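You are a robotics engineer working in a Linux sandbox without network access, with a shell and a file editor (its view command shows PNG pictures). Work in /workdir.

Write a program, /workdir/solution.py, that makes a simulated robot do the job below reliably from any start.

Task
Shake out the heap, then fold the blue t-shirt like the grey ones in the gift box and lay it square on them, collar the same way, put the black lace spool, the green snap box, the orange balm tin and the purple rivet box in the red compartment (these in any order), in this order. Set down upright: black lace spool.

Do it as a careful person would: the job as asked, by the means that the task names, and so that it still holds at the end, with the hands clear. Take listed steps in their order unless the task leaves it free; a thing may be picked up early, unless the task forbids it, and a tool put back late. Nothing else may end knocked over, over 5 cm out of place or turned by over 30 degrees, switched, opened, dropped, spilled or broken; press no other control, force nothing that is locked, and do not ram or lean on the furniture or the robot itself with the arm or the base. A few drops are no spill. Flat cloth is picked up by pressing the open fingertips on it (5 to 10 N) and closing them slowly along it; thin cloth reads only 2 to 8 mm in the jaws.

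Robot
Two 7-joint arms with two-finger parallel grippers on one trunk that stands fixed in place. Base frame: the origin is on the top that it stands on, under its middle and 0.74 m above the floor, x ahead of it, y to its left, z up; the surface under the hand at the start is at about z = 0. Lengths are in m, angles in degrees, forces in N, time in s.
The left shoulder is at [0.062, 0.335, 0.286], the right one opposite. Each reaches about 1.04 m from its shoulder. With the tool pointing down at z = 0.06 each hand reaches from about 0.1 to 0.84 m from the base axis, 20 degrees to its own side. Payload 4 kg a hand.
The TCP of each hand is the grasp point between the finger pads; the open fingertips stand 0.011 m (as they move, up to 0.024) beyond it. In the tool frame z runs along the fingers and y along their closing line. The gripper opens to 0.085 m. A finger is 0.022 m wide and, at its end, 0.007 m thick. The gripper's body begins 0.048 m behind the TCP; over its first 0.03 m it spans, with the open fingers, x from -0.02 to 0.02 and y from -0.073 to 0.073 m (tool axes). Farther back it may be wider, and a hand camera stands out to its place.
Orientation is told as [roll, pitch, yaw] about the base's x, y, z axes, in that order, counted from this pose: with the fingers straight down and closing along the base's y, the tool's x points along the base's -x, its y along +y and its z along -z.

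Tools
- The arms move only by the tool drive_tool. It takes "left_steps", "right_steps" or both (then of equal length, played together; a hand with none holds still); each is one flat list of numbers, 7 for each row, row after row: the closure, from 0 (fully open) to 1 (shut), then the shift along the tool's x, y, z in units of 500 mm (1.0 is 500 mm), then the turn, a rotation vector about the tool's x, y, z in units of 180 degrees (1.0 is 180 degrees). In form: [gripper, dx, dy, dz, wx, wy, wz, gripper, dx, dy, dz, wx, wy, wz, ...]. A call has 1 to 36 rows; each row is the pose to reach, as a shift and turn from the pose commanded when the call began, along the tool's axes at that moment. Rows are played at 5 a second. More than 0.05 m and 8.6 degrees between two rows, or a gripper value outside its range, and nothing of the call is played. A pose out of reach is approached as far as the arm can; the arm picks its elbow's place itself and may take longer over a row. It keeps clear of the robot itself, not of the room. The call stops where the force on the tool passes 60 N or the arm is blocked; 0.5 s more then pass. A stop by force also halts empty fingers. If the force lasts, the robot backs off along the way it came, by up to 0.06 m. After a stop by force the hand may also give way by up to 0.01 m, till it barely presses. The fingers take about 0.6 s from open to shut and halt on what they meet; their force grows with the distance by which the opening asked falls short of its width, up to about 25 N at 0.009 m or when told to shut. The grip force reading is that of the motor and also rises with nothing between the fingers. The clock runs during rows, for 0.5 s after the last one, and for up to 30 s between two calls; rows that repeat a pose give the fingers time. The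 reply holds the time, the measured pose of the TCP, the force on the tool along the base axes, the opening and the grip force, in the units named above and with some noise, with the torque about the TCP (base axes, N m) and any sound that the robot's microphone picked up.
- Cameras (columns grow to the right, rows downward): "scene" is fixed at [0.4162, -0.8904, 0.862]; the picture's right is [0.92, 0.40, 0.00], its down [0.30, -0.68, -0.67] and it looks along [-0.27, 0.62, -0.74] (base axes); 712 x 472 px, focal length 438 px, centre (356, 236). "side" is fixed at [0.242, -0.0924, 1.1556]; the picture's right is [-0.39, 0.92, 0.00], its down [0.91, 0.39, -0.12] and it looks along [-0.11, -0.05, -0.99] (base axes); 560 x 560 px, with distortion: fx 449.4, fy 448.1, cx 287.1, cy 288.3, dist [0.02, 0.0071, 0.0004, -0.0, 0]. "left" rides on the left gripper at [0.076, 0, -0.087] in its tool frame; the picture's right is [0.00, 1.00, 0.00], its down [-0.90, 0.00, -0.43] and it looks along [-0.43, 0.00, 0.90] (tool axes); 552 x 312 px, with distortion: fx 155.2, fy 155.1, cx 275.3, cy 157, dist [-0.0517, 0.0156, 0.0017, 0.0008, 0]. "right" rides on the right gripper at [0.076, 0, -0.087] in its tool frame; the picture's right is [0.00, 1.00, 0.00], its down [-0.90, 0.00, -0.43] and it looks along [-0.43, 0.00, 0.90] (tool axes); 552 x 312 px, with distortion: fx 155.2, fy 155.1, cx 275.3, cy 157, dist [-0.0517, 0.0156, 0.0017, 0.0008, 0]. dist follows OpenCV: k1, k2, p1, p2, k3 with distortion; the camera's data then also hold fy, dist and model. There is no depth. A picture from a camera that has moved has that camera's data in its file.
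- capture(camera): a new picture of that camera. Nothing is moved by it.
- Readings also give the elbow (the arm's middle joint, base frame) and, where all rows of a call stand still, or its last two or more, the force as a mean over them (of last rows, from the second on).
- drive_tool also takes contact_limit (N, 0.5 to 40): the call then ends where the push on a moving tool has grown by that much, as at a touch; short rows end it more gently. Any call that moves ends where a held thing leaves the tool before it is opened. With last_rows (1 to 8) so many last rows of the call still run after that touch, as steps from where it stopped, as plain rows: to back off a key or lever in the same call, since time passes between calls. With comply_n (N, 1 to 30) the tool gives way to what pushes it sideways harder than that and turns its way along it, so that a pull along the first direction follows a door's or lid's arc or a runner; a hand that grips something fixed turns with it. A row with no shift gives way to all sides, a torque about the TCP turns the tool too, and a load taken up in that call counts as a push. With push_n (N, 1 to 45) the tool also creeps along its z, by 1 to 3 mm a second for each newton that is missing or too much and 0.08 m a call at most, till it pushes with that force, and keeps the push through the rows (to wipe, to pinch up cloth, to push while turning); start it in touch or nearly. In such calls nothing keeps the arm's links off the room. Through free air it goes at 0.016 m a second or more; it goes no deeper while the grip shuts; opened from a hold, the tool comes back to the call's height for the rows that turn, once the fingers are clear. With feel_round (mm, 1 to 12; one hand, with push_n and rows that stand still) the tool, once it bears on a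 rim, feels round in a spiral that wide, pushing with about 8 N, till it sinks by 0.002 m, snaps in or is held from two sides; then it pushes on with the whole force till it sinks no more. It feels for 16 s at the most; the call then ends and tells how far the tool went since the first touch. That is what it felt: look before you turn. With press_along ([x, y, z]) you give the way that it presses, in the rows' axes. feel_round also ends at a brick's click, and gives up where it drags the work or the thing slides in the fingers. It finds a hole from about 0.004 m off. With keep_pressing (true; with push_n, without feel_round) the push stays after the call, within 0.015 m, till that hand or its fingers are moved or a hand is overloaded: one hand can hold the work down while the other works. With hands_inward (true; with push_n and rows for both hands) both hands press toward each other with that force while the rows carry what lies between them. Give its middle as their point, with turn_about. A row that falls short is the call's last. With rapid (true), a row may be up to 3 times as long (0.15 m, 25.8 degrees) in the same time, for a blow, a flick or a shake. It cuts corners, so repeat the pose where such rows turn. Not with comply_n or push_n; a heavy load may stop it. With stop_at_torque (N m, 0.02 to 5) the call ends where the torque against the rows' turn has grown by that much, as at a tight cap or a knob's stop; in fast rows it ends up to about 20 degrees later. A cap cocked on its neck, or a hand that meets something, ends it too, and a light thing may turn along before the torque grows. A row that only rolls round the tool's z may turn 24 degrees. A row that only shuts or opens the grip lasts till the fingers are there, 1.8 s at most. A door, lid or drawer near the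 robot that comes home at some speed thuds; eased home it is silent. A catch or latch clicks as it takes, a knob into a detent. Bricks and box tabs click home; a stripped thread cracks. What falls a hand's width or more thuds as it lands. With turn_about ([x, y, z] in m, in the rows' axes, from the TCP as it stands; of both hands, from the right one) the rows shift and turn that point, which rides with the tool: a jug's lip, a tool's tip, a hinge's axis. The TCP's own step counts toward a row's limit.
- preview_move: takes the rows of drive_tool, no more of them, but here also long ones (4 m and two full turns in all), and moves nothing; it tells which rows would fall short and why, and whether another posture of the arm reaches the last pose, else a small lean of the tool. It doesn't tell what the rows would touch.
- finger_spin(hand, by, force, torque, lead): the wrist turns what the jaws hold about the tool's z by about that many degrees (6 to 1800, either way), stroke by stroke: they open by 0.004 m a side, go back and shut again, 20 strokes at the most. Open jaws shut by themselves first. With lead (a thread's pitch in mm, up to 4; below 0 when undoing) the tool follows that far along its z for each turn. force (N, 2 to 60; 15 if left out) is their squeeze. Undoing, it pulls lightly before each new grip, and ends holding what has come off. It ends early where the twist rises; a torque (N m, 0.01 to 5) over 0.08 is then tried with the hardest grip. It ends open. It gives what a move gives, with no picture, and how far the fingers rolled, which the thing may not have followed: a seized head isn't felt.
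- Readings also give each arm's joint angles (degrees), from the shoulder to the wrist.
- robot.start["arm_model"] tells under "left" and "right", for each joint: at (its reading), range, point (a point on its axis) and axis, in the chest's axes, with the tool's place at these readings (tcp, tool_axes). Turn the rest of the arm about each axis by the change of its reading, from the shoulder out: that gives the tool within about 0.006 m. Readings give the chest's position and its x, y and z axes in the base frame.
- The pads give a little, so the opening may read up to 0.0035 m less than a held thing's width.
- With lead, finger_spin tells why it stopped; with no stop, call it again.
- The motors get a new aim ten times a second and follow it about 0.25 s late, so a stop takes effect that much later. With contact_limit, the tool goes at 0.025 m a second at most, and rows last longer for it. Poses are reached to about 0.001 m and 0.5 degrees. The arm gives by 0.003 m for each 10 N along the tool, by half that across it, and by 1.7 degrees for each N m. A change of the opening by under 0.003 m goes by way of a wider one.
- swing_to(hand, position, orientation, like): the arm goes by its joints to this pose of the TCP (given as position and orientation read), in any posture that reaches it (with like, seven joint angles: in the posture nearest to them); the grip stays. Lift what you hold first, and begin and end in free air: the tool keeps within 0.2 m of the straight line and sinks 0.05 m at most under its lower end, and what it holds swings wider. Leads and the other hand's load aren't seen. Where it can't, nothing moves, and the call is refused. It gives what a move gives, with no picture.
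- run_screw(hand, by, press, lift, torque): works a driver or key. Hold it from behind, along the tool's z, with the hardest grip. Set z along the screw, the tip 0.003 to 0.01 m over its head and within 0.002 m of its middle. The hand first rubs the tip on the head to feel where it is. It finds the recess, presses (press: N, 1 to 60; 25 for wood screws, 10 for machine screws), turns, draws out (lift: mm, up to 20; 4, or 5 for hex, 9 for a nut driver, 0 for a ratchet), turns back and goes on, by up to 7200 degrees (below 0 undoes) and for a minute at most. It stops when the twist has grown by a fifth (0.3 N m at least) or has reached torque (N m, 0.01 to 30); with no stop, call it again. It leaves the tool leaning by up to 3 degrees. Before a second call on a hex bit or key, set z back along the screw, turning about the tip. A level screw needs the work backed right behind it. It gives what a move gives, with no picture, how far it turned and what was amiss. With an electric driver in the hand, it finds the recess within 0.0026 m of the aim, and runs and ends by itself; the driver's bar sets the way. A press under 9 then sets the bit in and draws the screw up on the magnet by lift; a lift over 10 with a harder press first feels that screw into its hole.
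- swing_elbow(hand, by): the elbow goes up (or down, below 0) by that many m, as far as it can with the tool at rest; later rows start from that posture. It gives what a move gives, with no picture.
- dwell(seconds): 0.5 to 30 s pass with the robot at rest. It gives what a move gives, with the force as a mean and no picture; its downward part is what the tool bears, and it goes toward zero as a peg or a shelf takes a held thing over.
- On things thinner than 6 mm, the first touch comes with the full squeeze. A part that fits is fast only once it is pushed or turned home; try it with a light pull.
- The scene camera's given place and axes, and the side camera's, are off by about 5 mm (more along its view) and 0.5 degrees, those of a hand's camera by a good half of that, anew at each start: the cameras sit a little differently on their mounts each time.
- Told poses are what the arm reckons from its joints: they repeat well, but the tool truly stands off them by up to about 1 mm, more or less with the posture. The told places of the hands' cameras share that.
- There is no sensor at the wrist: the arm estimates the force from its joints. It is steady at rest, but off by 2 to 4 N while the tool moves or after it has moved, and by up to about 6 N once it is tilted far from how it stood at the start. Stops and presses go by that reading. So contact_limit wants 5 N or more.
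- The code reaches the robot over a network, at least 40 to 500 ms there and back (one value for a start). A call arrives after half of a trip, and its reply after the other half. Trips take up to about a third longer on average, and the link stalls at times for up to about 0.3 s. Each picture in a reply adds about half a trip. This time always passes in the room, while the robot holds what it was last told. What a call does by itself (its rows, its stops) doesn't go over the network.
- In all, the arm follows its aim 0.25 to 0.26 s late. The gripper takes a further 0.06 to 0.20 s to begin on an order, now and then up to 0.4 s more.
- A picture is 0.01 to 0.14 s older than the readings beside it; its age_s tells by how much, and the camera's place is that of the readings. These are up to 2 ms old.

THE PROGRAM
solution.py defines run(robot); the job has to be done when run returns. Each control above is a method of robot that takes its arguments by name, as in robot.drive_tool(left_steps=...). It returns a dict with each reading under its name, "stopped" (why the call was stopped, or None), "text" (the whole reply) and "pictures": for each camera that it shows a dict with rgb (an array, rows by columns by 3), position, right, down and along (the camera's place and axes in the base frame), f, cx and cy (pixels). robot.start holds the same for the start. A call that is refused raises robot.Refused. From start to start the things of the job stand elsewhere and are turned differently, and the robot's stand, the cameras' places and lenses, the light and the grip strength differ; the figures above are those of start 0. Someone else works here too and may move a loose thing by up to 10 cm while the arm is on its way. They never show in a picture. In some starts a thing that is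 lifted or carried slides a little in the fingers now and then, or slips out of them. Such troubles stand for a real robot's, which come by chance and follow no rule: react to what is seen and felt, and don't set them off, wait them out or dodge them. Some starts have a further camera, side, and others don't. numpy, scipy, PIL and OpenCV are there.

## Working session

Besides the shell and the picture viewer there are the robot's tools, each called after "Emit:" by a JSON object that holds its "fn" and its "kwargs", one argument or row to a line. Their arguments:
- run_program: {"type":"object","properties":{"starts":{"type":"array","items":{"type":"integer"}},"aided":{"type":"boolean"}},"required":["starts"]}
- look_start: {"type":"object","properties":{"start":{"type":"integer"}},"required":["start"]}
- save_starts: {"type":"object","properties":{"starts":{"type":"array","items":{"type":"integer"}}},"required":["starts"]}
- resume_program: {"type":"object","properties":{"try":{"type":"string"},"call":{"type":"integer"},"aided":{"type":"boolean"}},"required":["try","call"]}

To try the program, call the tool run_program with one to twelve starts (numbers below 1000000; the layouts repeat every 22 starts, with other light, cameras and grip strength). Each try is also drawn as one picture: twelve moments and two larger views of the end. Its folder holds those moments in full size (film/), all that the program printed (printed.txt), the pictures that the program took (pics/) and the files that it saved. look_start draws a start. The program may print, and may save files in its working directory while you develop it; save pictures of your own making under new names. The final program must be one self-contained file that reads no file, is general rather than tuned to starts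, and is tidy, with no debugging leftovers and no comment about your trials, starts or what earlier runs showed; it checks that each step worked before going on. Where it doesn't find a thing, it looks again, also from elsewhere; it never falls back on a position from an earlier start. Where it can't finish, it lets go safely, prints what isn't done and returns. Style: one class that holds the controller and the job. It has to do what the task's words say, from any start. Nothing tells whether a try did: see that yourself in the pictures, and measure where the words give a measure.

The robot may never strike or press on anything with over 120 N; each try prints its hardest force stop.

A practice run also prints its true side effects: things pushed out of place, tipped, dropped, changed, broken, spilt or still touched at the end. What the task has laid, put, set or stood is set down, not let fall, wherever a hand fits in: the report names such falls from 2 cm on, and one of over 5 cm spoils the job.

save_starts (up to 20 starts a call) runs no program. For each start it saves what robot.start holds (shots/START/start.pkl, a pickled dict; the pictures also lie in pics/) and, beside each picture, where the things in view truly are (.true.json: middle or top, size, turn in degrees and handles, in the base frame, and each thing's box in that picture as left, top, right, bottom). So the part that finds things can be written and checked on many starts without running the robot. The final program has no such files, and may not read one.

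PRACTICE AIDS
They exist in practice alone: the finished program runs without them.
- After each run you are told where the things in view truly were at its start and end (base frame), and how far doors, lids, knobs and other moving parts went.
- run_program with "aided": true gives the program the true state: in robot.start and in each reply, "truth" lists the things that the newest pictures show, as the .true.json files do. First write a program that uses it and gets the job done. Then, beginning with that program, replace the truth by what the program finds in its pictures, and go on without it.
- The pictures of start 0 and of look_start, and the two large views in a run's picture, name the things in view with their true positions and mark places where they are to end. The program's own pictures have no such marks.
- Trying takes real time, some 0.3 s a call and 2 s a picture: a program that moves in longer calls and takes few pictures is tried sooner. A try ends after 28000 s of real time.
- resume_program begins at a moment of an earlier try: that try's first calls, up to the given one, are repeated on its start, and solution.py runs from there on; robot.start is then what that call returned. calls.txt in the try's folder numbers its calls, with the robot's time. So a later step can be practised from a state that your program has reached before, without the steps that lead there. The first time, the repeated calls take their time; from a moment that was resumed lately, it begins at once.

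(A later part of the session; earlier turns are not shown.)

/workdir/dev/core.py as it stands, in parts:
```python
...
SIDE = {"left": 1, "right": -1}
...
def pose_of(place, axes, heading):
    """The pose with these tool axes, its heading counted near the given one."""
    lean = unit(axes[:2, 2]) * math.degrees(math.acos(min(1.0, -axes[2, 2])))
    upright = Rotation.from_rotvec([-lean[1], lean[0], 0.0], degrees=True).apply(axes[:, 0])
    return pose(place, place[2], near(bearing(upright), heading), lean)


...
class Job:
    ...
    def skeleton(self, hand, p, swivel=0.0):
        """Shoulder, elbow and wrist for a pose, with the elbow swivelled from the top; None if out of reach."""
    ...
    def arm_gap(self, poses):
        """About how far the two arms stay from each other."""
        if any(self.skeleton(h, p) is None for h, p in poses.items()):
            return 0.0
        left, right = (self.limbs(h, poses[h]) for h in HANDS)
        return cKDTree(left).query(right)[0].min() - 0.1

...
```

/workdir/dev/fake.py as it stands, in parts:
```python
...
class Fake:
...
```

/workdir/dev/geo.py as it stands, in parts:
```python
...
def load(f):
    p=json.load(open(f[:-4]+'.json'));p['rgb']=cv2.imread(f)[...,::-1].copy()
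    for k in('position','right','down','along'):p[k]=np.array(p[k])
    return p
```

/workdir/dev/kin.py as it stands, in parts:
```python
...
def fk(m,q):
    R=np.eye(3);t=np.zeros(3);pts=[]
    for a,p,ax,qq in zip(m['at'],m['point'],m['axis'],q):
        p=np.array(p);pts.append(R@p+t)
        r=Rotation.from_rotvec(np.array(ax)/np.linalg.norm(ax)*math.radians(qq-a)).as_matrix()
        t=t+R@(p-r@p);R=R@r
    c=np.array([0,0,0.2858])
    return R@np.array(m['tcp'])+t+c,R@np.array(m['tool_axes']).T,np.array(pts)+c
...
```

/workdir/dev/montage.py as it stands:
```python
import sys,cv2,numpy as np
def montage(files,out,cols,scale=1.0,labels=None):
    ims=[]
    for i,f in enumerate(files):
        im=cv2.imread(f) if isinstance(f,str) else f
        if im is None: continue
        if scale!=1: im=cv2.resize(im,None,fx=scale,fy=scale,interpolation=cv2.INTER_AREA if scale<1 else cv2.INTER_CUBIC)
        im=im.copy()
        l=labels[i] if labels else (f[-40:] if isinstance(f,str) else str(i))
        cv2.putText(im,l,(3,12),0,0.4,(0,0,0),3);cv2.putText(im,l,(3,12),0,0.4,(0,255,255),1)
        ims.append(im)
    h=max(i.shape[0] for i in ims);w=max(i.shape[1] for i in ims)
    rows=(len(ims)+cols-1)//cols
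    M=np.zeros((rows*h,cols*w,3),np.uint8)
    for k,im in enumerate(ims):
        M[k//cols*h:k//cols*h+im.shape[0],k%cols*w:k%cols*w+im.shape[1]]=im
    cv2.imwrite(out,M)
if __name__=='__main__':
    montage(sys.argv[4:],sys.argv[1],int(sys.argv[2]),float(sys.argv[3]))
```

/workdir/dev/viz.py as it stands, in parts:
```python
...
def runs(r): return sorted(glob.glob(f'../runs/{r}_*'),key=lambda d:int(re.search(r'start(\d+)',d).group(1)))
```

View /workdir/dev/m1.png

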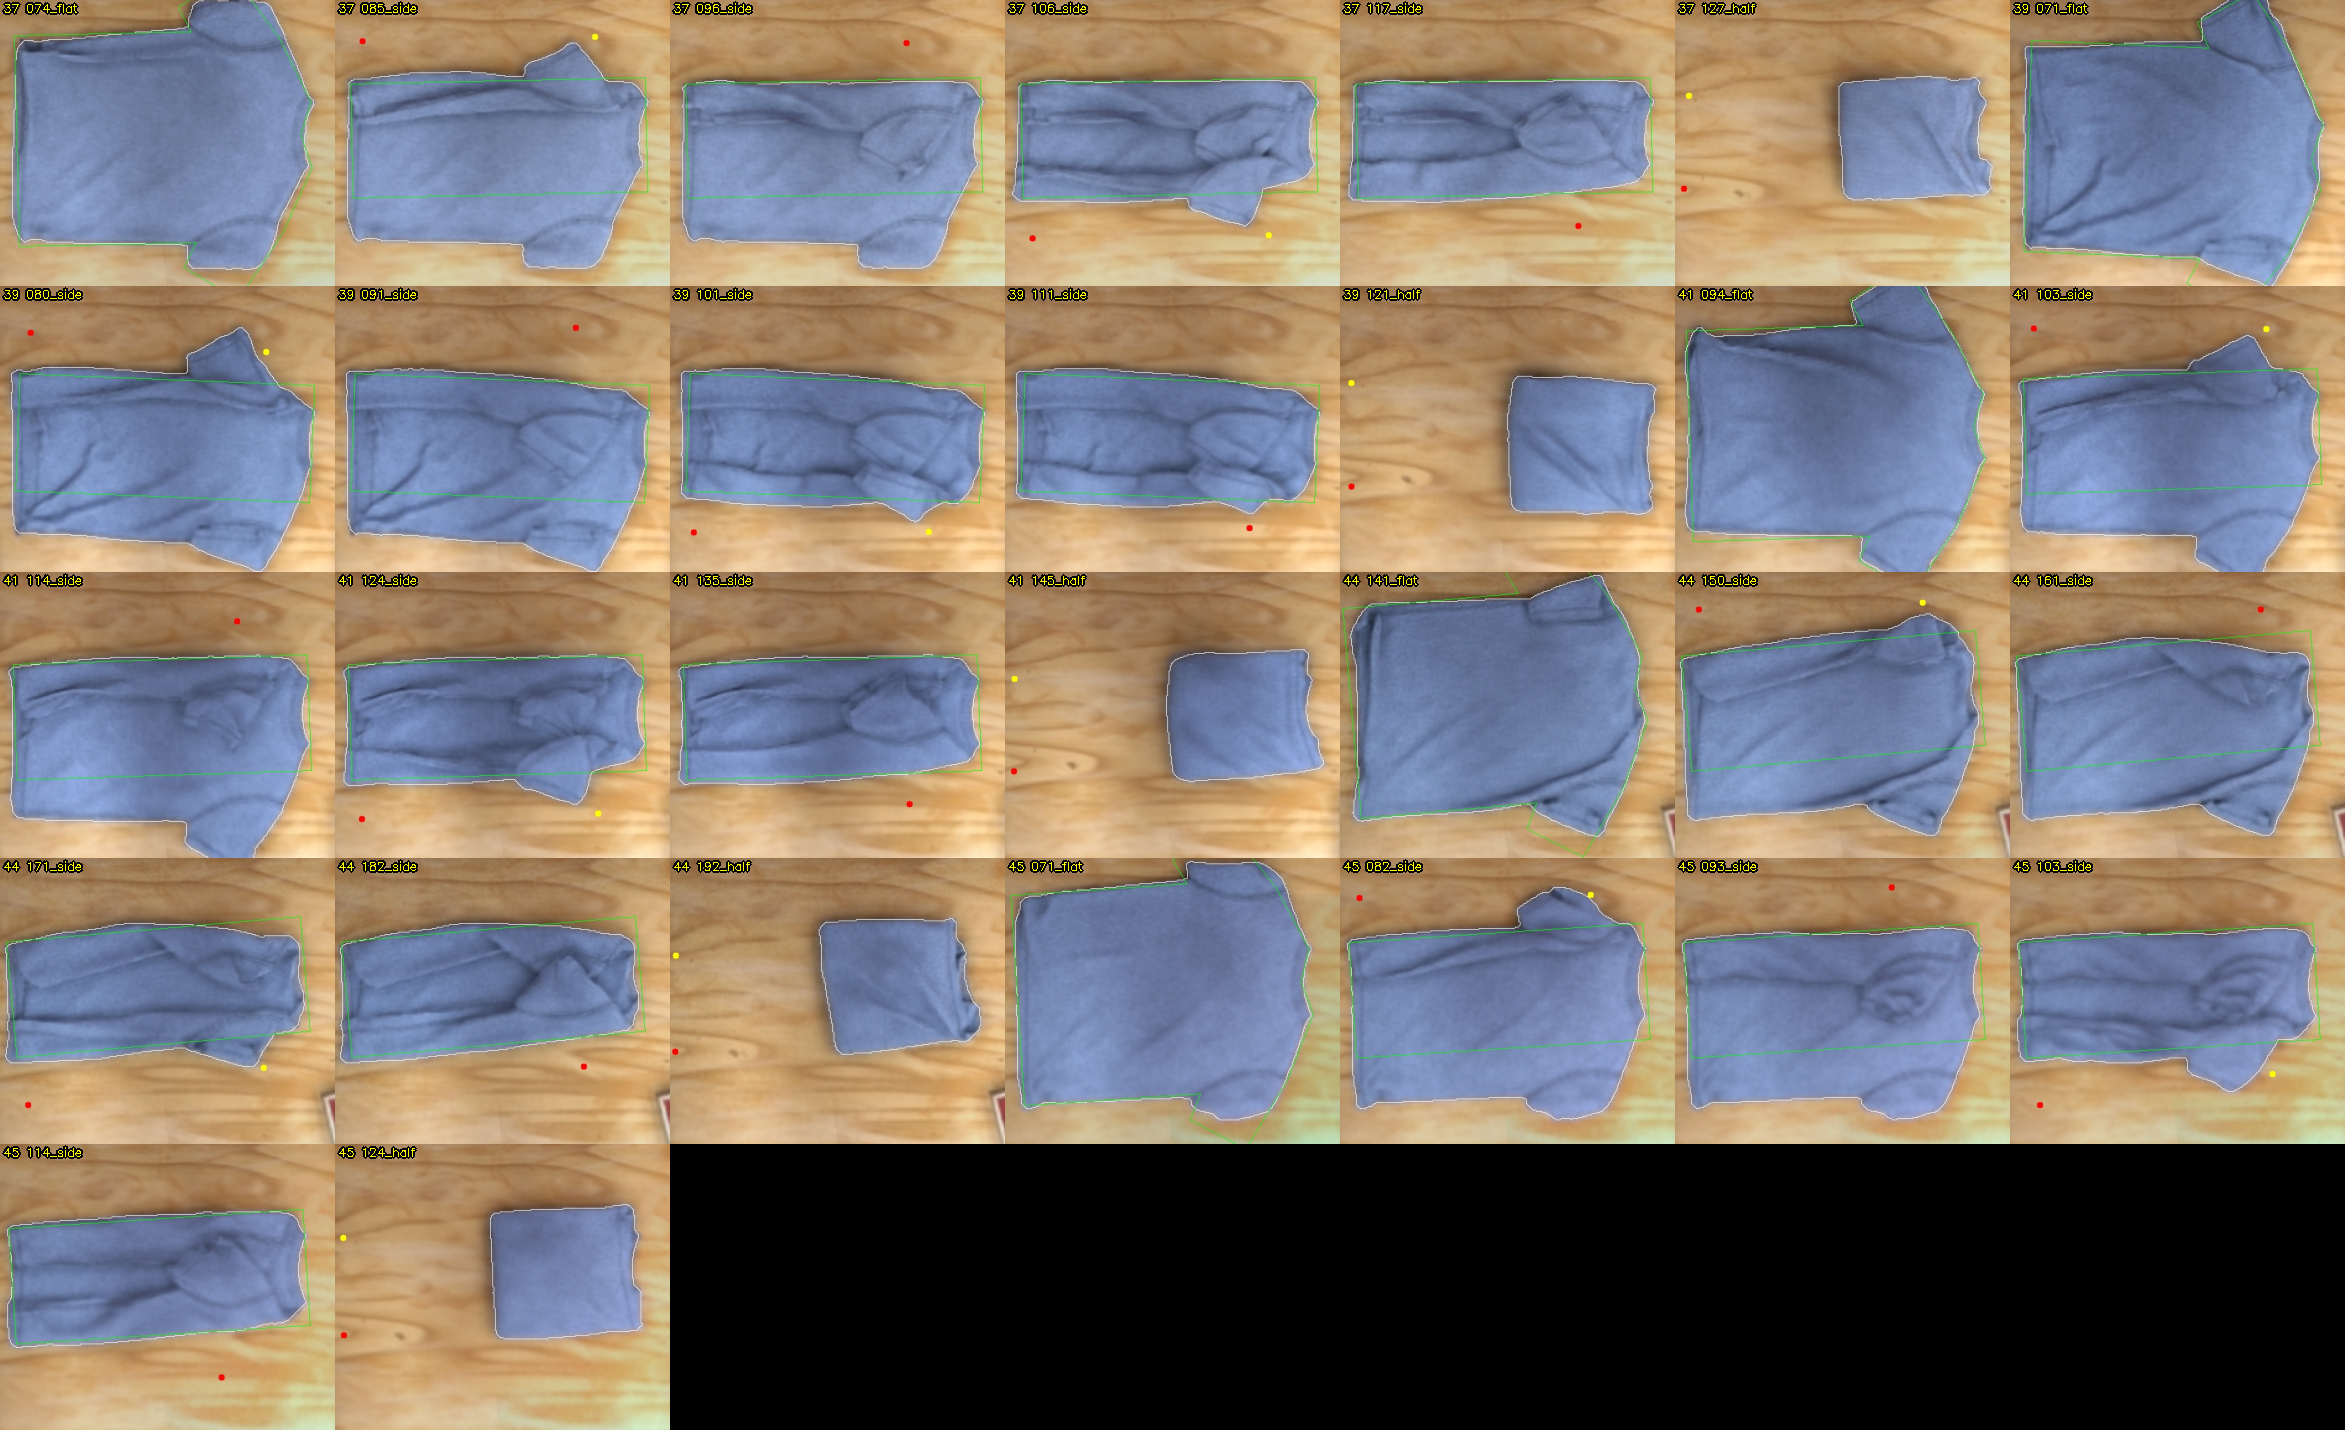

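View /workdir/dev/m2.png

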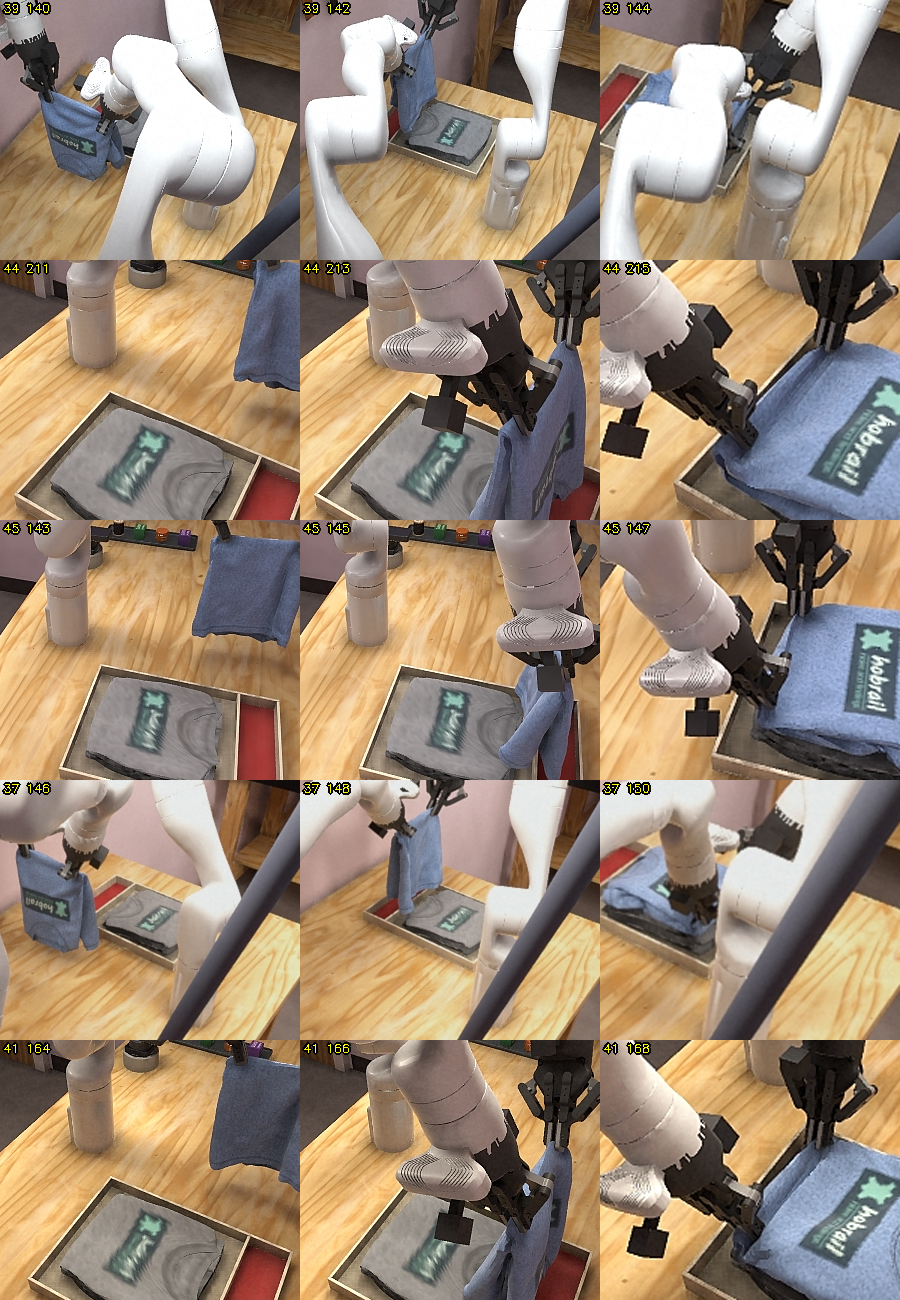

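```bash
cd /workdir/dev; cat kin.py | head -40; cat viz.py | head -30; cat fake.py | head -60; cat t6.py | head -60
```

```text
import numpy as np, math
from scipy.spatial.transform import Rotation
DOWN = np.diag([-1.0, 1.0, -1.0])
def rpy(roll=0.0, pitch=0.0, yaw=0.0):
    return Rotation.from_euler("xyz", [roll, pitch, yaw], degrees=True).as_matrix() @ DOWN
def fk(m,q):
    R=np.eye(3);t=np.zeros(3);pts=[]
    for a,p,ax,qq in zip(m['at'],m['point'],m['axis'],q):
        p=np.array(p);pts.append(R@p+t)
        r=Rotation.from_rotvec(np.array(ax)/np.linalg.norm(ax)*math.radians(qq-a)).as_matrix()
        t=t+R@(p-r@p);R=R@r
    c=np.array([0,0,0.2858])
    return R@np.array(m['tcp'])+t+c,R@np.array(m['tool_axes']).T,np.array(pts)+c
def ik(hand,p,R,sw=0):
    s=1 if hand=='left' else -1
    S=np.array([0.06,0.33*s,0.286]);L1,L2,L3=0.421,0.314,0.3095
    W=p-L3*R[:,2];d=np.linalg.norm(W-S);n=(W-S)/d
    if d>L1+L2: return None
    up=np.array([0,0,1.])-n[2]*n;up/=np.linalg.norm(up)
    up=Rotation.from_rotvec(n*math.radians(sw)).apply(up)
    a=(L1*L1-L2*L2+d*d)/(2*d);E=S+a*n+math.sqrt(L1*L1-a*a)*up
    u=(E-S)/L1;f=(W-E)/L2;h=np.cross(up,n)
    A=np.column_stack([np.cross(h,u),h,u]);B=np.column_stack([np.cross(h,f),h,f])
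    def zyz(M):
        a,b,c=Rotation.from_matrix(M).as_euler('ZYZ',degrees=True);return np.array([a,b,c]),np.array([(a+360)%360-180,-b,(c+360)%360-180])
    q1=min(zyz(A),key=lambda v:abs(v[2]));q2=min(zyz(B.T@R@np.diag([-1,-1,1.])),key=lambda v:abs(v[0]))
    return np.array([-s*q1[0],q1[1],s*q1[2],math.degrees(math.acos(u@f)),s*q2[0],q2[1],s*q2[2]])
if __name__=='__main__':
    import pickle
    d=pickle.load(open('../shots/0/start.pkl','rb'))
    for h in('left','right'):
        for p,R,sw in (([0.4,0,0.3],rpy(0,0,180),0),([0.3,0.1,0.1],rpy(10,20,100),30)):
            q=ik(h,np.array(p),R,sw);P,RR,pts=fk(d['arm_model'][h],q);print(q.round(),(P-p).round(3),np.abs(RR-R).max().round(3),pts[3].round(2))
    from geo import *
    rows=[]
    for s,px in((0,[(0,461),(215,560)]),(5,[(560,163),(474,560)]),(2,[(283,0),(560,160)])):
        p=load(f'../shots/{s}/pics/000_side.png')
        for u,v in px:
            r=p['along']+p['right']*(u-p['cx'])/p['f']+p['down']*(v-p['cy'])/p['f']
            print(s,p['position'][[0,2]],r[0]/-r[2]);rows.append([1,r[0]/-r[2],p['position'][0]+r[0]/-r[2]*p['position'][2]])
import core as C, numpy as np, cv2, re, glob
from geo import load
from montage import montage
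def draw(view,mask=None,points=(),lines=(),crop=(0.1,0.72,-0.5,0.3),truth=()):
    im = cv2.resize(np.clip(view[..., ::-1], 0, 255).astype(np.uint8), None, fx=2, fy=2, interpolation=cv2.INTER_CUBIC)
    px = lambda p: ((np.asarray(p)[..., :2] - C.MAP_ORIGIN) / C.CELL * 2 + 0.5)[..., ::-1].round().astype(np.int32)
    if mask is not None:
        cs, _ = cv2.findContours(cv2.resize(mask.astype(np.uint8), None, fx=2, fy=2, interpolation=cv2.INTER_NEAREST), cv2.RETR_LIST, cv2.CHAIN_APPROX_NONE)
        cv2.drawContours(im, cs, -1, (255, 255, 255), 1)
    for i,l in enumerate(lines): cv2.polylines(im, [px(l)], True, [(0, 255, 0),(0,200,255),(255,0,255)][i%3], 2)
    for i, p in enumerate(points): cv2.circle(im, tuple(int(v) for v in px(p)), 7, [(0, 0, 255), (0, 255, 255), (255, 0, 255), (0, 255, 0)][i % 4], -1)
    for n,p in zip('HHSSN',truth): cv2.putText(im,n,tuple(int(v) for v in px(p)+[-8,8]),0,0.8,(0,0,0),2)
    im=im[::-1,::-1];x0,x1,y0,y1=crop
    return im[int((0.72-x1)*1000):int((0.72-x0)*1000),int((0.42-y1)*1000):int((0.42-y0)*1000)].copy()
def caps(d):
    """(call number, camera, file, truth) of each capture"""
    files=[f for f in sorted(glob.glob(d+'/pics/*.png')) if not f.split('/')[-1].startswith('000')]
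    out=[]
    L=[l for l in open(d+'/log.txt') if re.match(r'#\d+ cap',l)]
    for l,f in zip(L,files[-len(L):]):
        v=[float(x) for x in re.findall(r'-?\d+\.\d+',l)]
        out.append((int(l.split()[0][1:]),l.split()[2],f,np.reshape(v[:15],(-1,3))))
    return out
def runs(r): return sorted(glob.glob(f'../runs/{r}_*'),key=lambda d:int(re.search(r'start(\d+)',d).group(1)))
"""A stand-in robot without physics, to catch plain errors and unreachable poses before a real try."""
import sys,pickle,numpy as np,math
sys.path.insert(0,'/workdir')
import solution as S
from scipy.spatial.transform import Rotation as Rot
from geo import load
class Fake:
    class Refused(Exception): pass
    def __init__(s,pics=()):
        s.start=pickle.load(open('/workdir/shots/0/start.pkl','rb'));s.r=dict(s.start);s.r['text']='';s.pics=list(pics);s.j=S.Job(s);s.worst=[];s.w=0.004
    def R(s,h): return Rot.from_euler('xyz',s.r[h+'_orientation'],degrees=True).as_matrix()*[-1,1,-1]
    def drive_tool(s,**a):
        st={h:(np.array(s.r[h+'_position']),s.R(h),np.reshape(a[h+'_steps'],(-1,7))) for h in S.HANDS if h+'_steps' in a}
        n={len(v[2]) for v in st.values()};assert len(n)==1;n=n.pop();assert 1<=n<=36
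        k=3 if a.get('rapid') else 1;warn=set()
        for i in range(n):
            for h,(p,R,rows) in st.items():
                P=p+R@rows[i,1:4]*0.5;RR=R@Rot.from_rotvec(rows[i,4:]*math.pi).as_matrix()
                assert np.linalg.norm(P-s.r[h+'_position'])<=0.05*k+1e-6 and Rot.from_matrix(RR.T@s.R(h)).magnitude()<=math.radians(8.6*k) and 0<=rows[i,0]<=1,(h,i)
                s.r[h+'_position']=P.tolist();s.r[h+'_orientation']=Rot.from_matrix(RR*[-1,1,-1]).as_euler('xyz',degrees=True).tolist()
                s.r[h+'_gripper_width']=max(s.w,0.085*(1-rows[i,0]))
            s.j.now=s.r;ps={h:s.j.measured(h) for h in S.HANDS};ok=True
            for h in st:
                q=s.j.posture(h,ps[h])
                if q is None: warn.add(h+' out of reach');ok=False;continue
                s.r[h+'_joint angles']=q.tolist()
                if q[3]>145 or abs(q[5])>117 or abs(q[6])>172: warn.add(h+' limit '+('q4' if q[3]>145 else 'q6' if abs(q[5])>117 else 'q7'))
                w=s.j.skeleton(h,ps[h])[2]
                if w[0]>0.645 or w[2]>0.92 or (ps[h][:3]+S.tool_axes(ps[h])@[0.1,0,-0.09])[0]>0.7: warn.add(h+' room')
            if ok and s.j.arm_gap(ps)<0.025: warn.add('gap')
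        s.r['time']+=n/5+0.8
        if warn: print('WARN t=%.1f'%s.r['time'],warn,{h:ps[h].round(2).tolist() for h in st})
        return dict(s.r)
    def swing_to(s,hand,position,orientation,like=None):
        s.r[hand+'_position']=position;s.r[hand+'_orientation']=orientation;return dict(s.r)
    def swing_elbow(s,hand,by): return dict(s.r)
    def dwell(s,seconds): return dict(s.r)
    def capture(s,camera):
        p=s.start['pictures'][camera]
        if camera in S.HANDS and s.pics:
            p=load(s.pics.pop(0))
        return {**s.r,'pictures':{camera:p}}
from fake import *
import os,time,pickle,traceback
from scipy import ndimage
boxes=list(pickle.load(open('boxes.pkl','rb')).values())
os.chdir('tmp');f=Fake()
def fresh(box=boxes[0]):
    j=S.Dev(f);j.now=dict(f.r);j.grip={h:0. for h in S.HANDS};j.swing('left', j.reach('left',(0.44,0.04),0.42,0.0));j.swing('right', j.reach('right',(0.35,-0.27),0.42,0.0))
    j.box=np.array(box,float);j.box_size=np.array([0.08,0.25]);j.pile=np.array([*S.placed([-0.183,0],j.box),box[2]]);j.pile_size=np.array([0.225,0.2])
    j.tray=S.inside(S.MAP_XY,(0.02,0.31,0.15,0.22));j.room=S.CELL*ndimage.distance_transform_edt(~(j.tray|S.hull_mask(j.box_walls())))
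    o=j.pinch
    def pinch(p,*a,**k):
        if V: print('  pinch',{h:v.round(2).tolist() for h,v in p.items()})
        return o(p,*a,**k)
    j.pinch=pinch;j.show=lambda *a,**k:None;j.snap=j.show
    on=j.note
    def note(*a):
        if not str(a[0]).startswith(('#','pinched','   TEXT')): print('  ',*a)
    j.note=note
    return j
A=lambda j:{h:v.round(2).tolist() for h,v in j.aim.items()}
rect=lambda lie,u0,u1:S.filled([S.placed(np.array([[u0,-.103],[u0,.103],[u1,.103],[u1,-.103]]),lie)])>0
V=True
what=sys.argv[1]
if 'f' in what:
  for d in ([0,0,0],[0.02,-0.02,4],[-0.02,-0.02,-4]):
    lie=S.FLAT+[*d,0,0];print(lie)
    for s in (1,-1):
        j=fresh();j.survey=lambda z:(None,rect(lie,-0.255,0.22));t=time.time();j.fold_side(S.filled(S.layers(lie))>0,lie,s,0.1);print(A(j),round(time.time()-t,1))
    if 1:
        j=fresh();j.survey=lambda z:(None,rect(lie,-0.015,0.22));j.fold_in_half(rect(lie,-0.255,0.22),lie);print(A(j))
if 'c' in what:
  V=False
  for d in ([0,0,0],[0.02,-0.02,5],[-0.02,-0.02,-5],[-0.02,0.02,5],[0.02,0.02,-5]):
   for dl in ([0,0,0,0,0],[0.03,0.03,6,0,0],[-0.03,-0.03,-6,0,0]):
    box=S.BOX_AT_HAND+d;f.w=0.006
    lie=S.FLAT+dl;m=rect(lie,-0.015,0.22)
    j=fresh(box);t=time.time();j.note=lambda *a:None;print(np.round(box,2),dl,j.carry_to_pile(m,0.033,True),round(time.time()-t,1))
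if 'b' in what:
  for box in boxes[::int(sys.argv[2])]:
    j=fresh(box);home=j.box;f.w=0.003;t=f.r['time']
    def fb(v): j.look_from(j.box[:2]-(0.04,0),0.34)
    j.find_box=fb;j.picture=lambda h:None
    j.slide_box(S.BOX_AT_HAND,True);j.look_from(S.placed([0.05,0],j.pile),0.3);j.slide_box(home,False);print(np.round(box,2),f.r['time']-t)
if 'd' in what:
  for box in [S.BOX_AT_HAND]:
    j=fresh(box);P=lambda u,v:S.placed([u,v],j.pile);print(np.round(box,2))
    for e,g,inw in (((-0.05,0),(-0.112,0),0),((0,0.08),(0,0.1),-90),((0,-0.08),(0,-0.1),90),((0.09,0),(0.112,0),180)):
        j.move({'left':j.rest('left')});j.look_from(P(0.07,0),0.32);j.draw_edge(P(*e),P(*g),j.pile[2]+inw,0.);print('    ->',A(j)['right'])
if 'i' in what:
  for box,spool in zip(boxes[::int(sys.argv[2])],([0.055,0.185,0,0],[0.45,-0.1,30,90],[0.4,-0.3,170,90],[0.35,0.05,-100,90],[0.45,-0.2,0,180],[0.3,-0.58,80,90],[0.2,0.1,10,90])):
    j=fresh(box);f.w=0.038;print(np.round(box,2),spool)
    true={n:np.array([x,0.185,0,0.]) for n,x in zip(S.THINGS,(0.271,0.199,0.127,0.055))};true[S.SPOOL]=np.array(spool,float)
    S.find_thing=lambda pic,n,fl:true[n].copy()
    j.find_box=lambda:None;j.picture=lambda h:None
    oc=j.carry
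    def carry(n,tip):
        a=j.aim['right'].round(2).tolist();oc(n,tip);true[n]=j.stands[n].copy();print('   carry',n[:6],tip,a,true[n].round(2))
    j.carry=carry;j.note=lambda *a:None;t=f.r['time']
    try: j.pack_things()
    except Exception: traceback.print_exc()
```

```bash
cd /workdir/dev; cat > t38.py <<'E'
import sys
from viz import *
L=[];N=[]
for d in runs(sys.argv[1]):
    fs=sorted(glob.glob(d+'/v*.jpg'));lines=open(d+'/log.txt').read().split('\n')
    for i,f in enumerate(fs):
        if 'half' in f:
            n=int(f.split('/')[-1][1:4])
            k=[j for j,l in enumerate(lines) if l.startswith(f'#{n} ')][0]
            j=max(j for j in range(k) if lines[j].startswith('pinched'))
            g=lambda l:' '.join(re.findall(r'[lr] \[[^]]*\] \[[^]]*\]',l)).replace('0.','.')
            print(d[-2:],n,lines[j][8:],re.sub(r'(\.\d{3})\d',r'\1',g(lines[j-1])+' > '+g(lines[j+1])),re.findall(r' w(\S+)',lines[j+1]))
            for ff,(y0,y1) in ((fs[i-1],(-0.42,0.12)),(f,(-0.42,-0.1))):
                im=cv2.imread(ff);L.append(im[int((0.72-0.59)*1000):int((0.72-0.27)*1000),int((0.42-y1)*1000):int((0.42-y0)*1000)])
            L[-2:]=[np.hstack(L[-2:])];N.append(d[-2:]+' '+str(n))
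montage(L,'m1.png',3,0.72,N)
E
python3 t38.py 010
```

```text
34 118 [0.0028, 0.0024]  > l [.355 .075 .099] [-180 0 -3] r [.507 .046 .104] [-3 -18 1] ['0.0024', '0.0024', 'as']
34 128 [0.0044, 0.0028]  > l [.350 -.330 .049] [-181 0 -10] r [.490 -.358 .039] [-2 1 45] ['0.004', '0.0028']
35 152 [0.0028, 0.0037] l [.368 .069 .027] [-179 10 -3] r [.512 .08 .029] [0 -10 -3] > l [.363 -.352 .048] [-180 0 -15] r [.517 -.376 .042] [0 0 45] ['0.0028', '0.0031']
35 309 [0.0031, 0.0047]  > l [.367 -.339 .047] [-177 1 -15] r [.523 -.356 .041] [3 -2 45] ['0.0028', '0.0019']
36 138 [0.0032, 0.0049] l [.371 .092 .028] [-178 5 -3] r [.512 .082 .028] [2 -15 -3] > l [.382 -.345 .049] [-178 0 -15] r [.532 -.363 .040] [2 -2 45] ['0.0027', '0.0041']
36 321 [0.0027, 0.0035]  > l [.398 -.336 .047] [-175 1 -15] r [.546 -.351 .039] [4 -3 45] ['0.0024', '0.0035']
37 127 [0.0028, 0.0028] l [.359 .078 .027] [-179 5 -3] r [.502 .071 .029] [1 -15 -3] > l [.363 -.352 .050] [-179 0 -15] r [.512 -.373 .041] [1 -1 45] ['0.0028', '0.0024']
38 161 [0.0032, 0.0036] l [.358 .078 .028] [-177 10 -3] r [.501 .078 .029] [3 -10 -3] > l [.372 -.345 .045] [-177 1 -15] r [.525 -.364 .042] [2 -2 44] ['0.0032', '0.0036']
38 352 [0.0032, 0.0029]  > l [.346 -.345 .048] [-180 0 -15] r [.502 -.369 .041] [0 -1 45] ['0.0029', '0.0029']
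39 121 [0.0028, 0.0031] l [.339 .075 .028] [-182 5 -3] r [.496 .076 .027] [-2 -10 -2] > l [.316 -.347 .048] [-183 -1 -10] r [.481 -.375 .041] [-3 2 45] ['0.0028', '0.0028']
40 111 [0.002, 0.0027] l [.364 .081 .028] [-176 10 -3] r [.505 .067 .026] [4 -9 -4] > l [.387 -.349 .046] [-176 1 -20] r [.543 -.365 .042] [4 -3 45] ['0.002', '0.0024']
41 145 [0.0027, 0.0036] l [.340 .079 .028] [-178 0 -3] r [.484 .079 .029] [1 -20 -3] > l [.351 -.344 .050] [-178 0 -15] r [.502 -.364 .040] [2 -2 45] ['0.0027', '0.0033']
42 134 [0.0025, 0.0031] l [.352 .075 .027] [-180 5 -3] r [.506 .082 .028] [0 -9 -3] > l [.345 -.346 .046] [-180 0 -15] r [.506 -.372 .040] [-1 0 45] ['0.0025', '0.0028']
42 306 [0.0031, 0.0] l [.356 .086 .031] [-182 0 -3] r [.501 .087 .031] [-3 -20 -2] > l [.356 .086 .031] [-182 0 -3] ['0.0031']
42 316 [0.0036, 0.0059] l [.356 .060 .031] [-182 5 -3] r [.502 .057 .033] [-3 -15 -3] > l [.339 -.314 .047] [-182 0 -10] r [.490 -.343 .040] [-2 2 45] ['0.0031', '0.0053']
43 136 [0.0024, 0.0031]  > l [.379 -.352 .047] [-175 2 -20] r [.533 -.367 .039] [5 -4 45] ['0.0024', '0.0027']
44 192 [0.0036, 0.0029] l [.355 .086 .029] [-175 10 -2] r [.498 .086 .027] [5 -10 -4] > l [.387 -.337 .049] [-175 1 -15] r [.541 -.348 .044] [5 -4 44] ['0.0031', '0.0021']
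45 124 [0.0035, 0.0035] l [.361 .080 .028] [-176 10 -2] r [.504 .081 .028] [4 -10 -3] > l [.378 -.344 .046] [-177 1 -15] r [.537 -.359 .042] [3 -3 44] ['0.0032', '0.0035']
```

View /workdir/dev/m1.png

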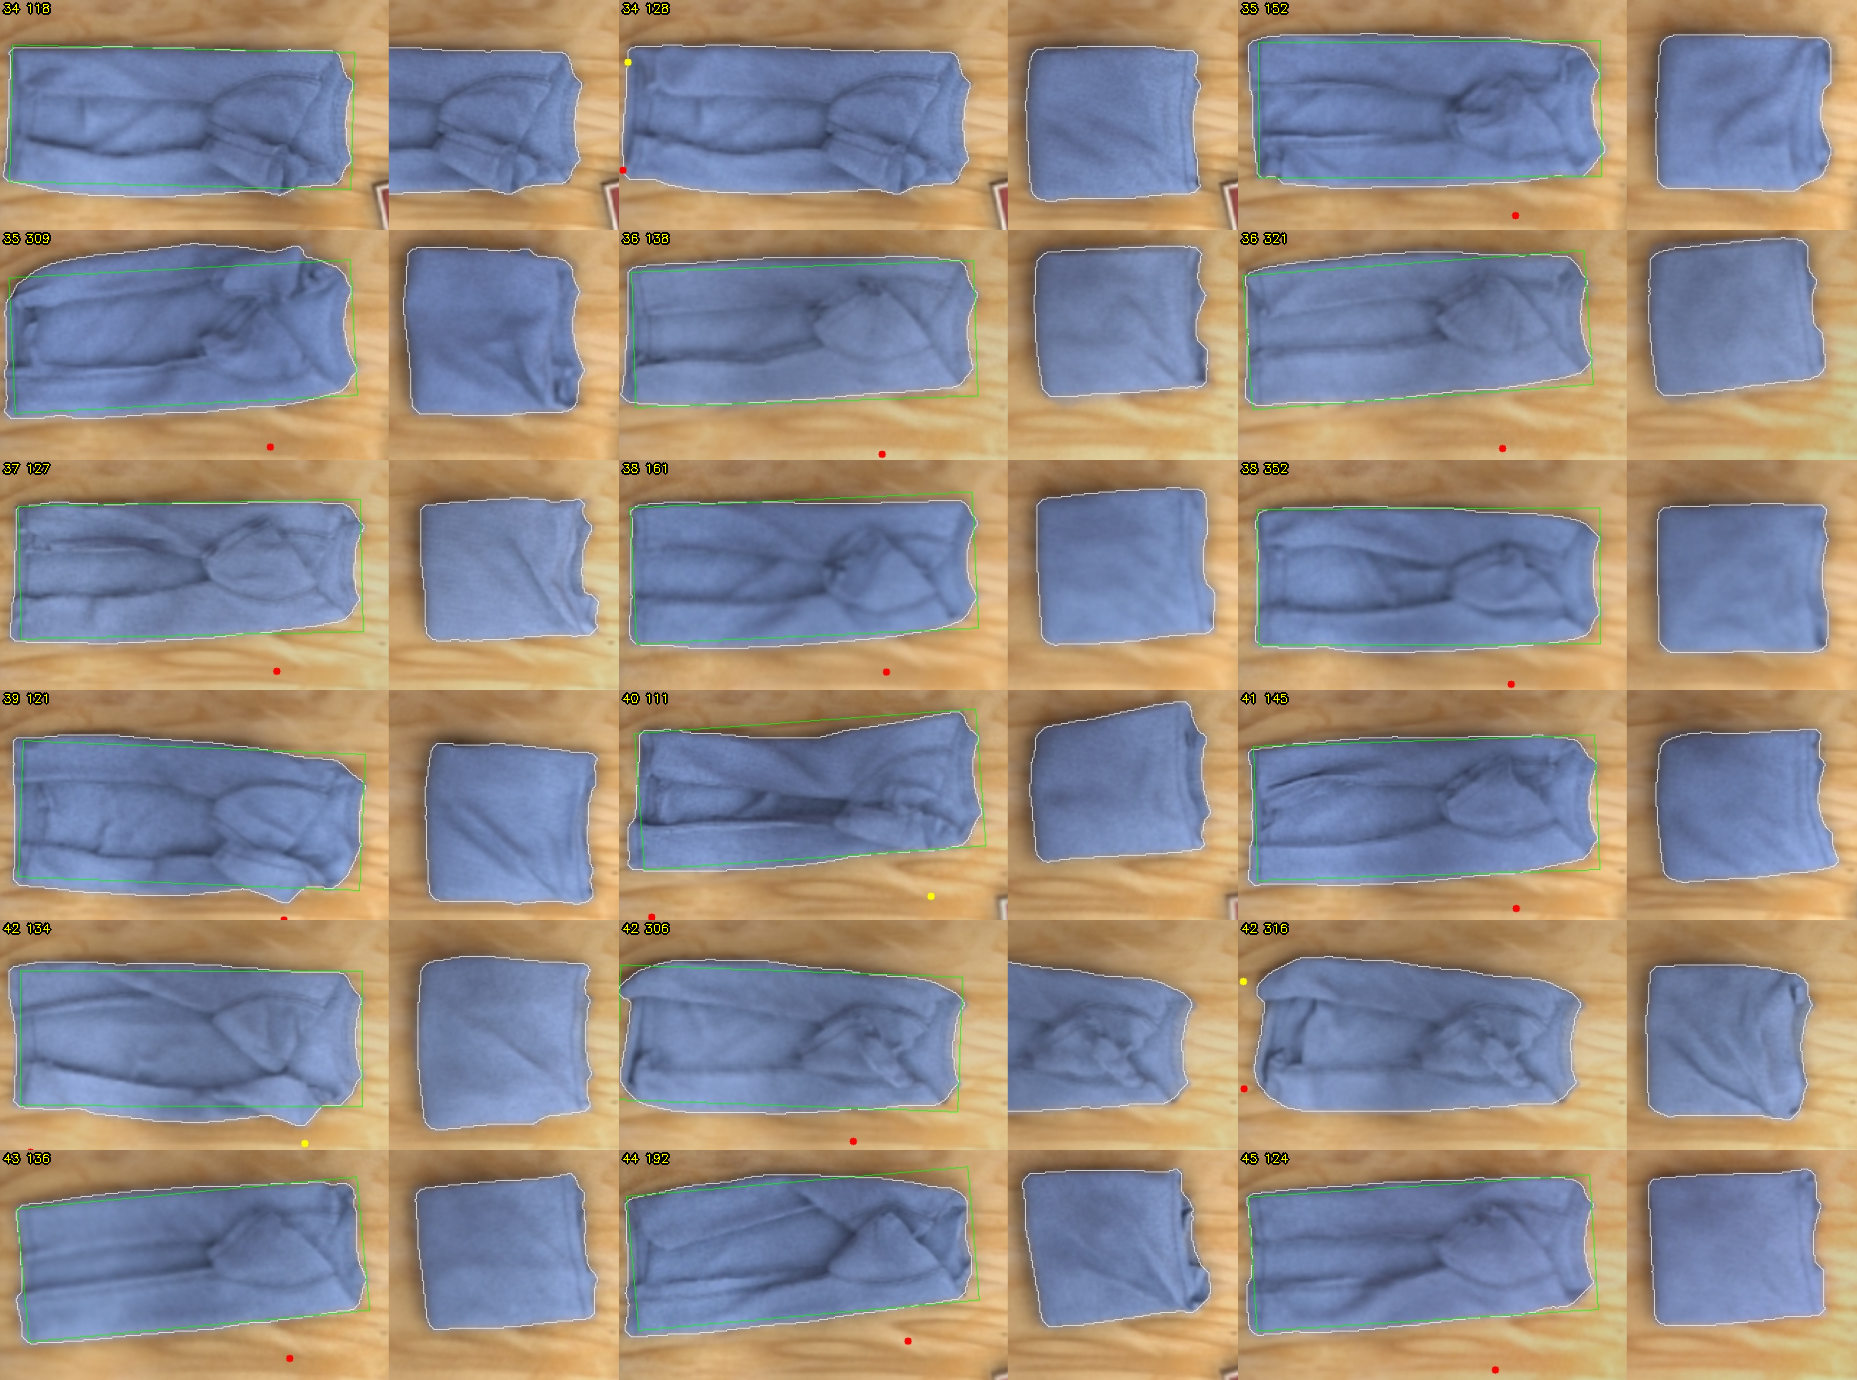

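```bash
cd /workdir/dev; cat > t39.py <<'E'
import sys,pickle
from viz import *
from kin import fk
from scipy.spatial import cKDTree
import fake
M=pickle.load(open('../shots/0/start.pkl','rb'))['arm_model'];J=fake.Fake().j
def limbs(h,q):
    P,R,pts=fk(M[h],q);S=J.shoulder[h];W=P-0.31*R[:,2]
    s=C.SIDE[h];a,b=np.radians([-s*q[0],q[1]]);E=S+0.421*np.array([np.cos(a)*np.sin(b),np.sin(a)*np.sin(b),np.cos(b)])
    js=[S*[1,1,0],S,E,W,P-0.08*R[:,2]]
    bul=np.array([[0.06, 0, -0.09], [0.04, 0, -0.2], [-0.02, 0, -0.12], [0, 0.02, -0.06], [0, -0.02, -0.06]])
    return np.vstack([np.linspace(a,b,15) for a,b in zip(js,js[1:])]+[P+bul@R.T]),C.pose_of(P,R,0),E
out=[]
for r in sys.argv[1].split(','):
  for d in runs(r):
    q={}
    for l in open(d+'/log.txt'):
        m=re.findall(r'\| ([lr]) [^|]*? q\[([^]]*)\]',l)
        for h,v in m: q[{'l':'left','r':'right'}[h]]=np.array(v.split(),float)
        if m and len(q)==2:
            A={h:limbs(h,q[h]) for h in C.HANDS};D,I=cKDTree(A['left'][0]).query(A['right'][0]);k=D.argmin()
            if D[k]-0.1<float(sys.argv[2]):
                ps={h:A[h][1] for h in A}
                out.append((D[k]-0.1,f"{r}-{d.split('start')[1]} {l.split()[0]} real {D[k]-0.1:.3f} model {J.arm_gap(ps):.3f} seg l{I[k]//15} r{k//15} "+' '.join(f"{h[0]}{ps[h][:3].round(2).tolist()} dE{np.linalg.norm(A[h][2]-J.skeleton(h,ps[h])[1]):.2f}" for h in A).replace('0.','.')))
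print(len(out))
for _,s in sorted(out)[:int(sys.argv[3])]: print(s)
E
python3 t39.py 009,010 0.04 45
```

```text
258
009-29 #172 real -0.006 model 0.026 seg l3 r1 l[.21, -.49, .18] dE.04 r[.2, -.63, .18] dE.08
010-34 #125 real -0.002 model 0.045 seg l3 r1 l[.35, -.36, .14] dE.02 r[.49, -.38, .13] dE.13
009-33 #206 real 0.007 model 0.007 seg l4 r4 l[.38, -.16, .03] dE.03 r[.49, -.18, .03] dE.01
009-32 #138 real 0.008 model 0.028 seg l3 r1 l[.22, -.48, .18] dE.04 r[.21, -.63, .18] dE.05
009-29 #166 real 0.009 model 0.034 seg l3 r1 l[.39, -.27, .3] dE.00 r[.52, -.29, .31] dE.03
009-24 #132 real 0.009 model 0.009 seg l4 r4 l[.4, -.2, .04] dE.02 r[.52, -.18, .03] dE.03
010-34 #112 real 0.010 model 0.052 seg l3 r2 l[.36, .09, .03] dE.00 r[.51, .08, .03] dE.10
010-44 #96 real 0.010 model 0.063 seg l1 r2 l[.59, .1, .12] dE.09 r[.27, .1, .12] dE.07
009-33 #205 real 0.012 model 0.012 seg l4 r4 l[.38, -.14, .05] dE.03 r[.49, -.15, .04] dE.01
009-29 #170 real 0.013 model 0.036 seg l3 r1 l[.22, -.48, .09] dE.05 r[.22, -.62, .09] dE.10
009-24 #131 real 0.014 model 0.014 seg l4 r4 l[.4, -.18, .04] dE.02 r[.52, -.17, .04] dE.03
010-38 #235 real 0.014 model 0.247 seg l4 r1 l[.44, -.16, .12] dE.08 r[.52, -.59, .07] dE.31
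009-23 #72 real 0.014 model 0.022 seg l2 r1 l[.3, -.3, .12] dE.00 r[.6, -.29, .12] dE.03
009-30 #104 real 0.014 model 0.014 seg l3 r2 l[.35, -.33, .13] dE.00 r[.63, -.3, .12] dE.01
009-27 #72 real 0.014 model 0.061 seg l1 r2 l[.58, .08, .12] dE.08 r[.28, .09, .12] dE.04
010-34 #113 real 0.015 model 0.053 seg l3 r2 l[.36, .08, .1] dE.00 r[.51, .04, .1] dE.12
010-44 #128 real 0.016 model 0.076 seg l1 r2 l[.57, .08, .12] dE.11 r[.27, .08, .12] dE.11
010-34 #110 real 0.016 model 0.047 seg l3 r2 l[.36, .1, .05] dE.01 r[.5, .1, .05] dE.08
009-24 #58 real 0.016 model 0.014 seg l2 r2 l[.32, -.31, .12] dE.01 r[.63, -.32, .12] dE.05
010-40 #135 real 0.016 model 0.033 seg l3 r1 l[.2, -.48, .18] dE.02 r[.19, -.64, .17] dE.05
010-44 #86 real 0.017 model 0.069 seg l1 r2 l[.56, .09, .12] dE.10 r[.27, .09, .12] dE.10
009-33 #203 real 0.018 model 0.018 seg l4 r4 l[.38, -.14, .13] dE.00 r[.5, -.16, .12] dE.01
010-34 #123 real 0.018 model 0.043 seg l2 r2 l[.37, .09, .03] dE.01 r[.5, .09, .03] dE.10
009-22 #114 real 0.018 model 0.080 seg l2 r2 l[.6, .09, .12] dE.11 r[.28, .08, .12] dE.11
009-33 #204 real 0.018 model 0.018 seg l4 r4 l[.37, -.14, .06] dE.03 r[.5, -.15, .06] dE.01
009-23 #255 real 0.019 model 0.019 seg l0 r4 l[.5, .33, .4] dE.08 r[.06, .19, .04] dE.18
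009-23 #254 real 0.019 model 0.019 seg l0 r4 l[.5, .33, .4] dE.08 r[.06, .19, .04] dE.18
009-24 #129 real 0.019 model 0.019 seg l4 r4 l[.39, -.18, .13] dE.01 r[.51, -.17, .12] dE.03
010-34 #224 real 0.020 model 0.020 seg l0 r4 l[.5, .33, .39] dE.02 r[.07, .19, .11] dE.03
010-34 #111 real 0.020 model 0.054 seg l3 r2 l[.35, .1, .03] dE.00 r[.51, .1, .03] dE.08
010-34 #114 real 0.020 model 0.050 seg l3 r2 l[.36, .07, .05] dE.02 r[.5, .04, .04] dE.11
009-31 #191 real 0.021 model 0.021 seg l0 r4 l[.5, .34, .4] dE.07 r[.06, .19, .11] dE.18
009-32 #215 real 0.021 model 0.021 seg l0 r4 l[.5, .33, .4] dE.00 r[.06, .19, .09] dE.19
009-29 #240 real 0.021 model 0.021 seg l0 r4 l[.5, .33, .39] dE.00 r[.06, .19, .09] dE.18
009-33 #290 real 0.021 model 0.021 seg l0 r4 l[.5, .33, .4] dE.01 r[.06, .19, .09] dE.18
009-26 #124 real 0.021 model 0.030 seg l3 r1 l[.21, -.48, .17] dE.01 r[.22, -.64, .18] dE.02
010-34 #122 real 0.021 model 0.045 seg l2 r2 l[.36, .1, .03] dE.01 r[.49, .1, .03] dE.09
009-27 #208 real 0.021 model 0.021 seg l0 r4 l[.5, .33, .4] dE.01 r[.07, .19, .11] dE.18
009-25 #129 real 0.022 model 0.027 seg l3 r1 l[.21, -.48, .17] dE.01 r[.2, -.63, .18] dE.02
010-36 #420 real 0.023 model 0.023 seg l0 r4 l[.5, .33, .4] dE.08 r[.07, .19, .04] dE.17
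010-36 #421 real 0.023 model 0.023 seg l0 r4 l[.5, .33, .4] dE.08 r[.07, .19, .04] dE.17
010-34 #115 real 0.023 model 0.054 seg l3 r2 l[.36, .07, .14] dE.03 r[.51, .04, .14] dE.10
010-37 #225 real 0.023 model 0.023 seg l0 r4 l[.5, .32, .39] dE.00 r[.06, .19, .08] dE.18
009-27 #132 real 0.023 model 0.023 seg l4 r4 l[.37, -.14, .06] dE.06 r[.49, -.14, .06] dE.04
009-32 #216 real 0.023 model 0.023 seg l0 r4 l[.5, .33, .4] dE.00 r[.06, .19, .03] dE.19
```

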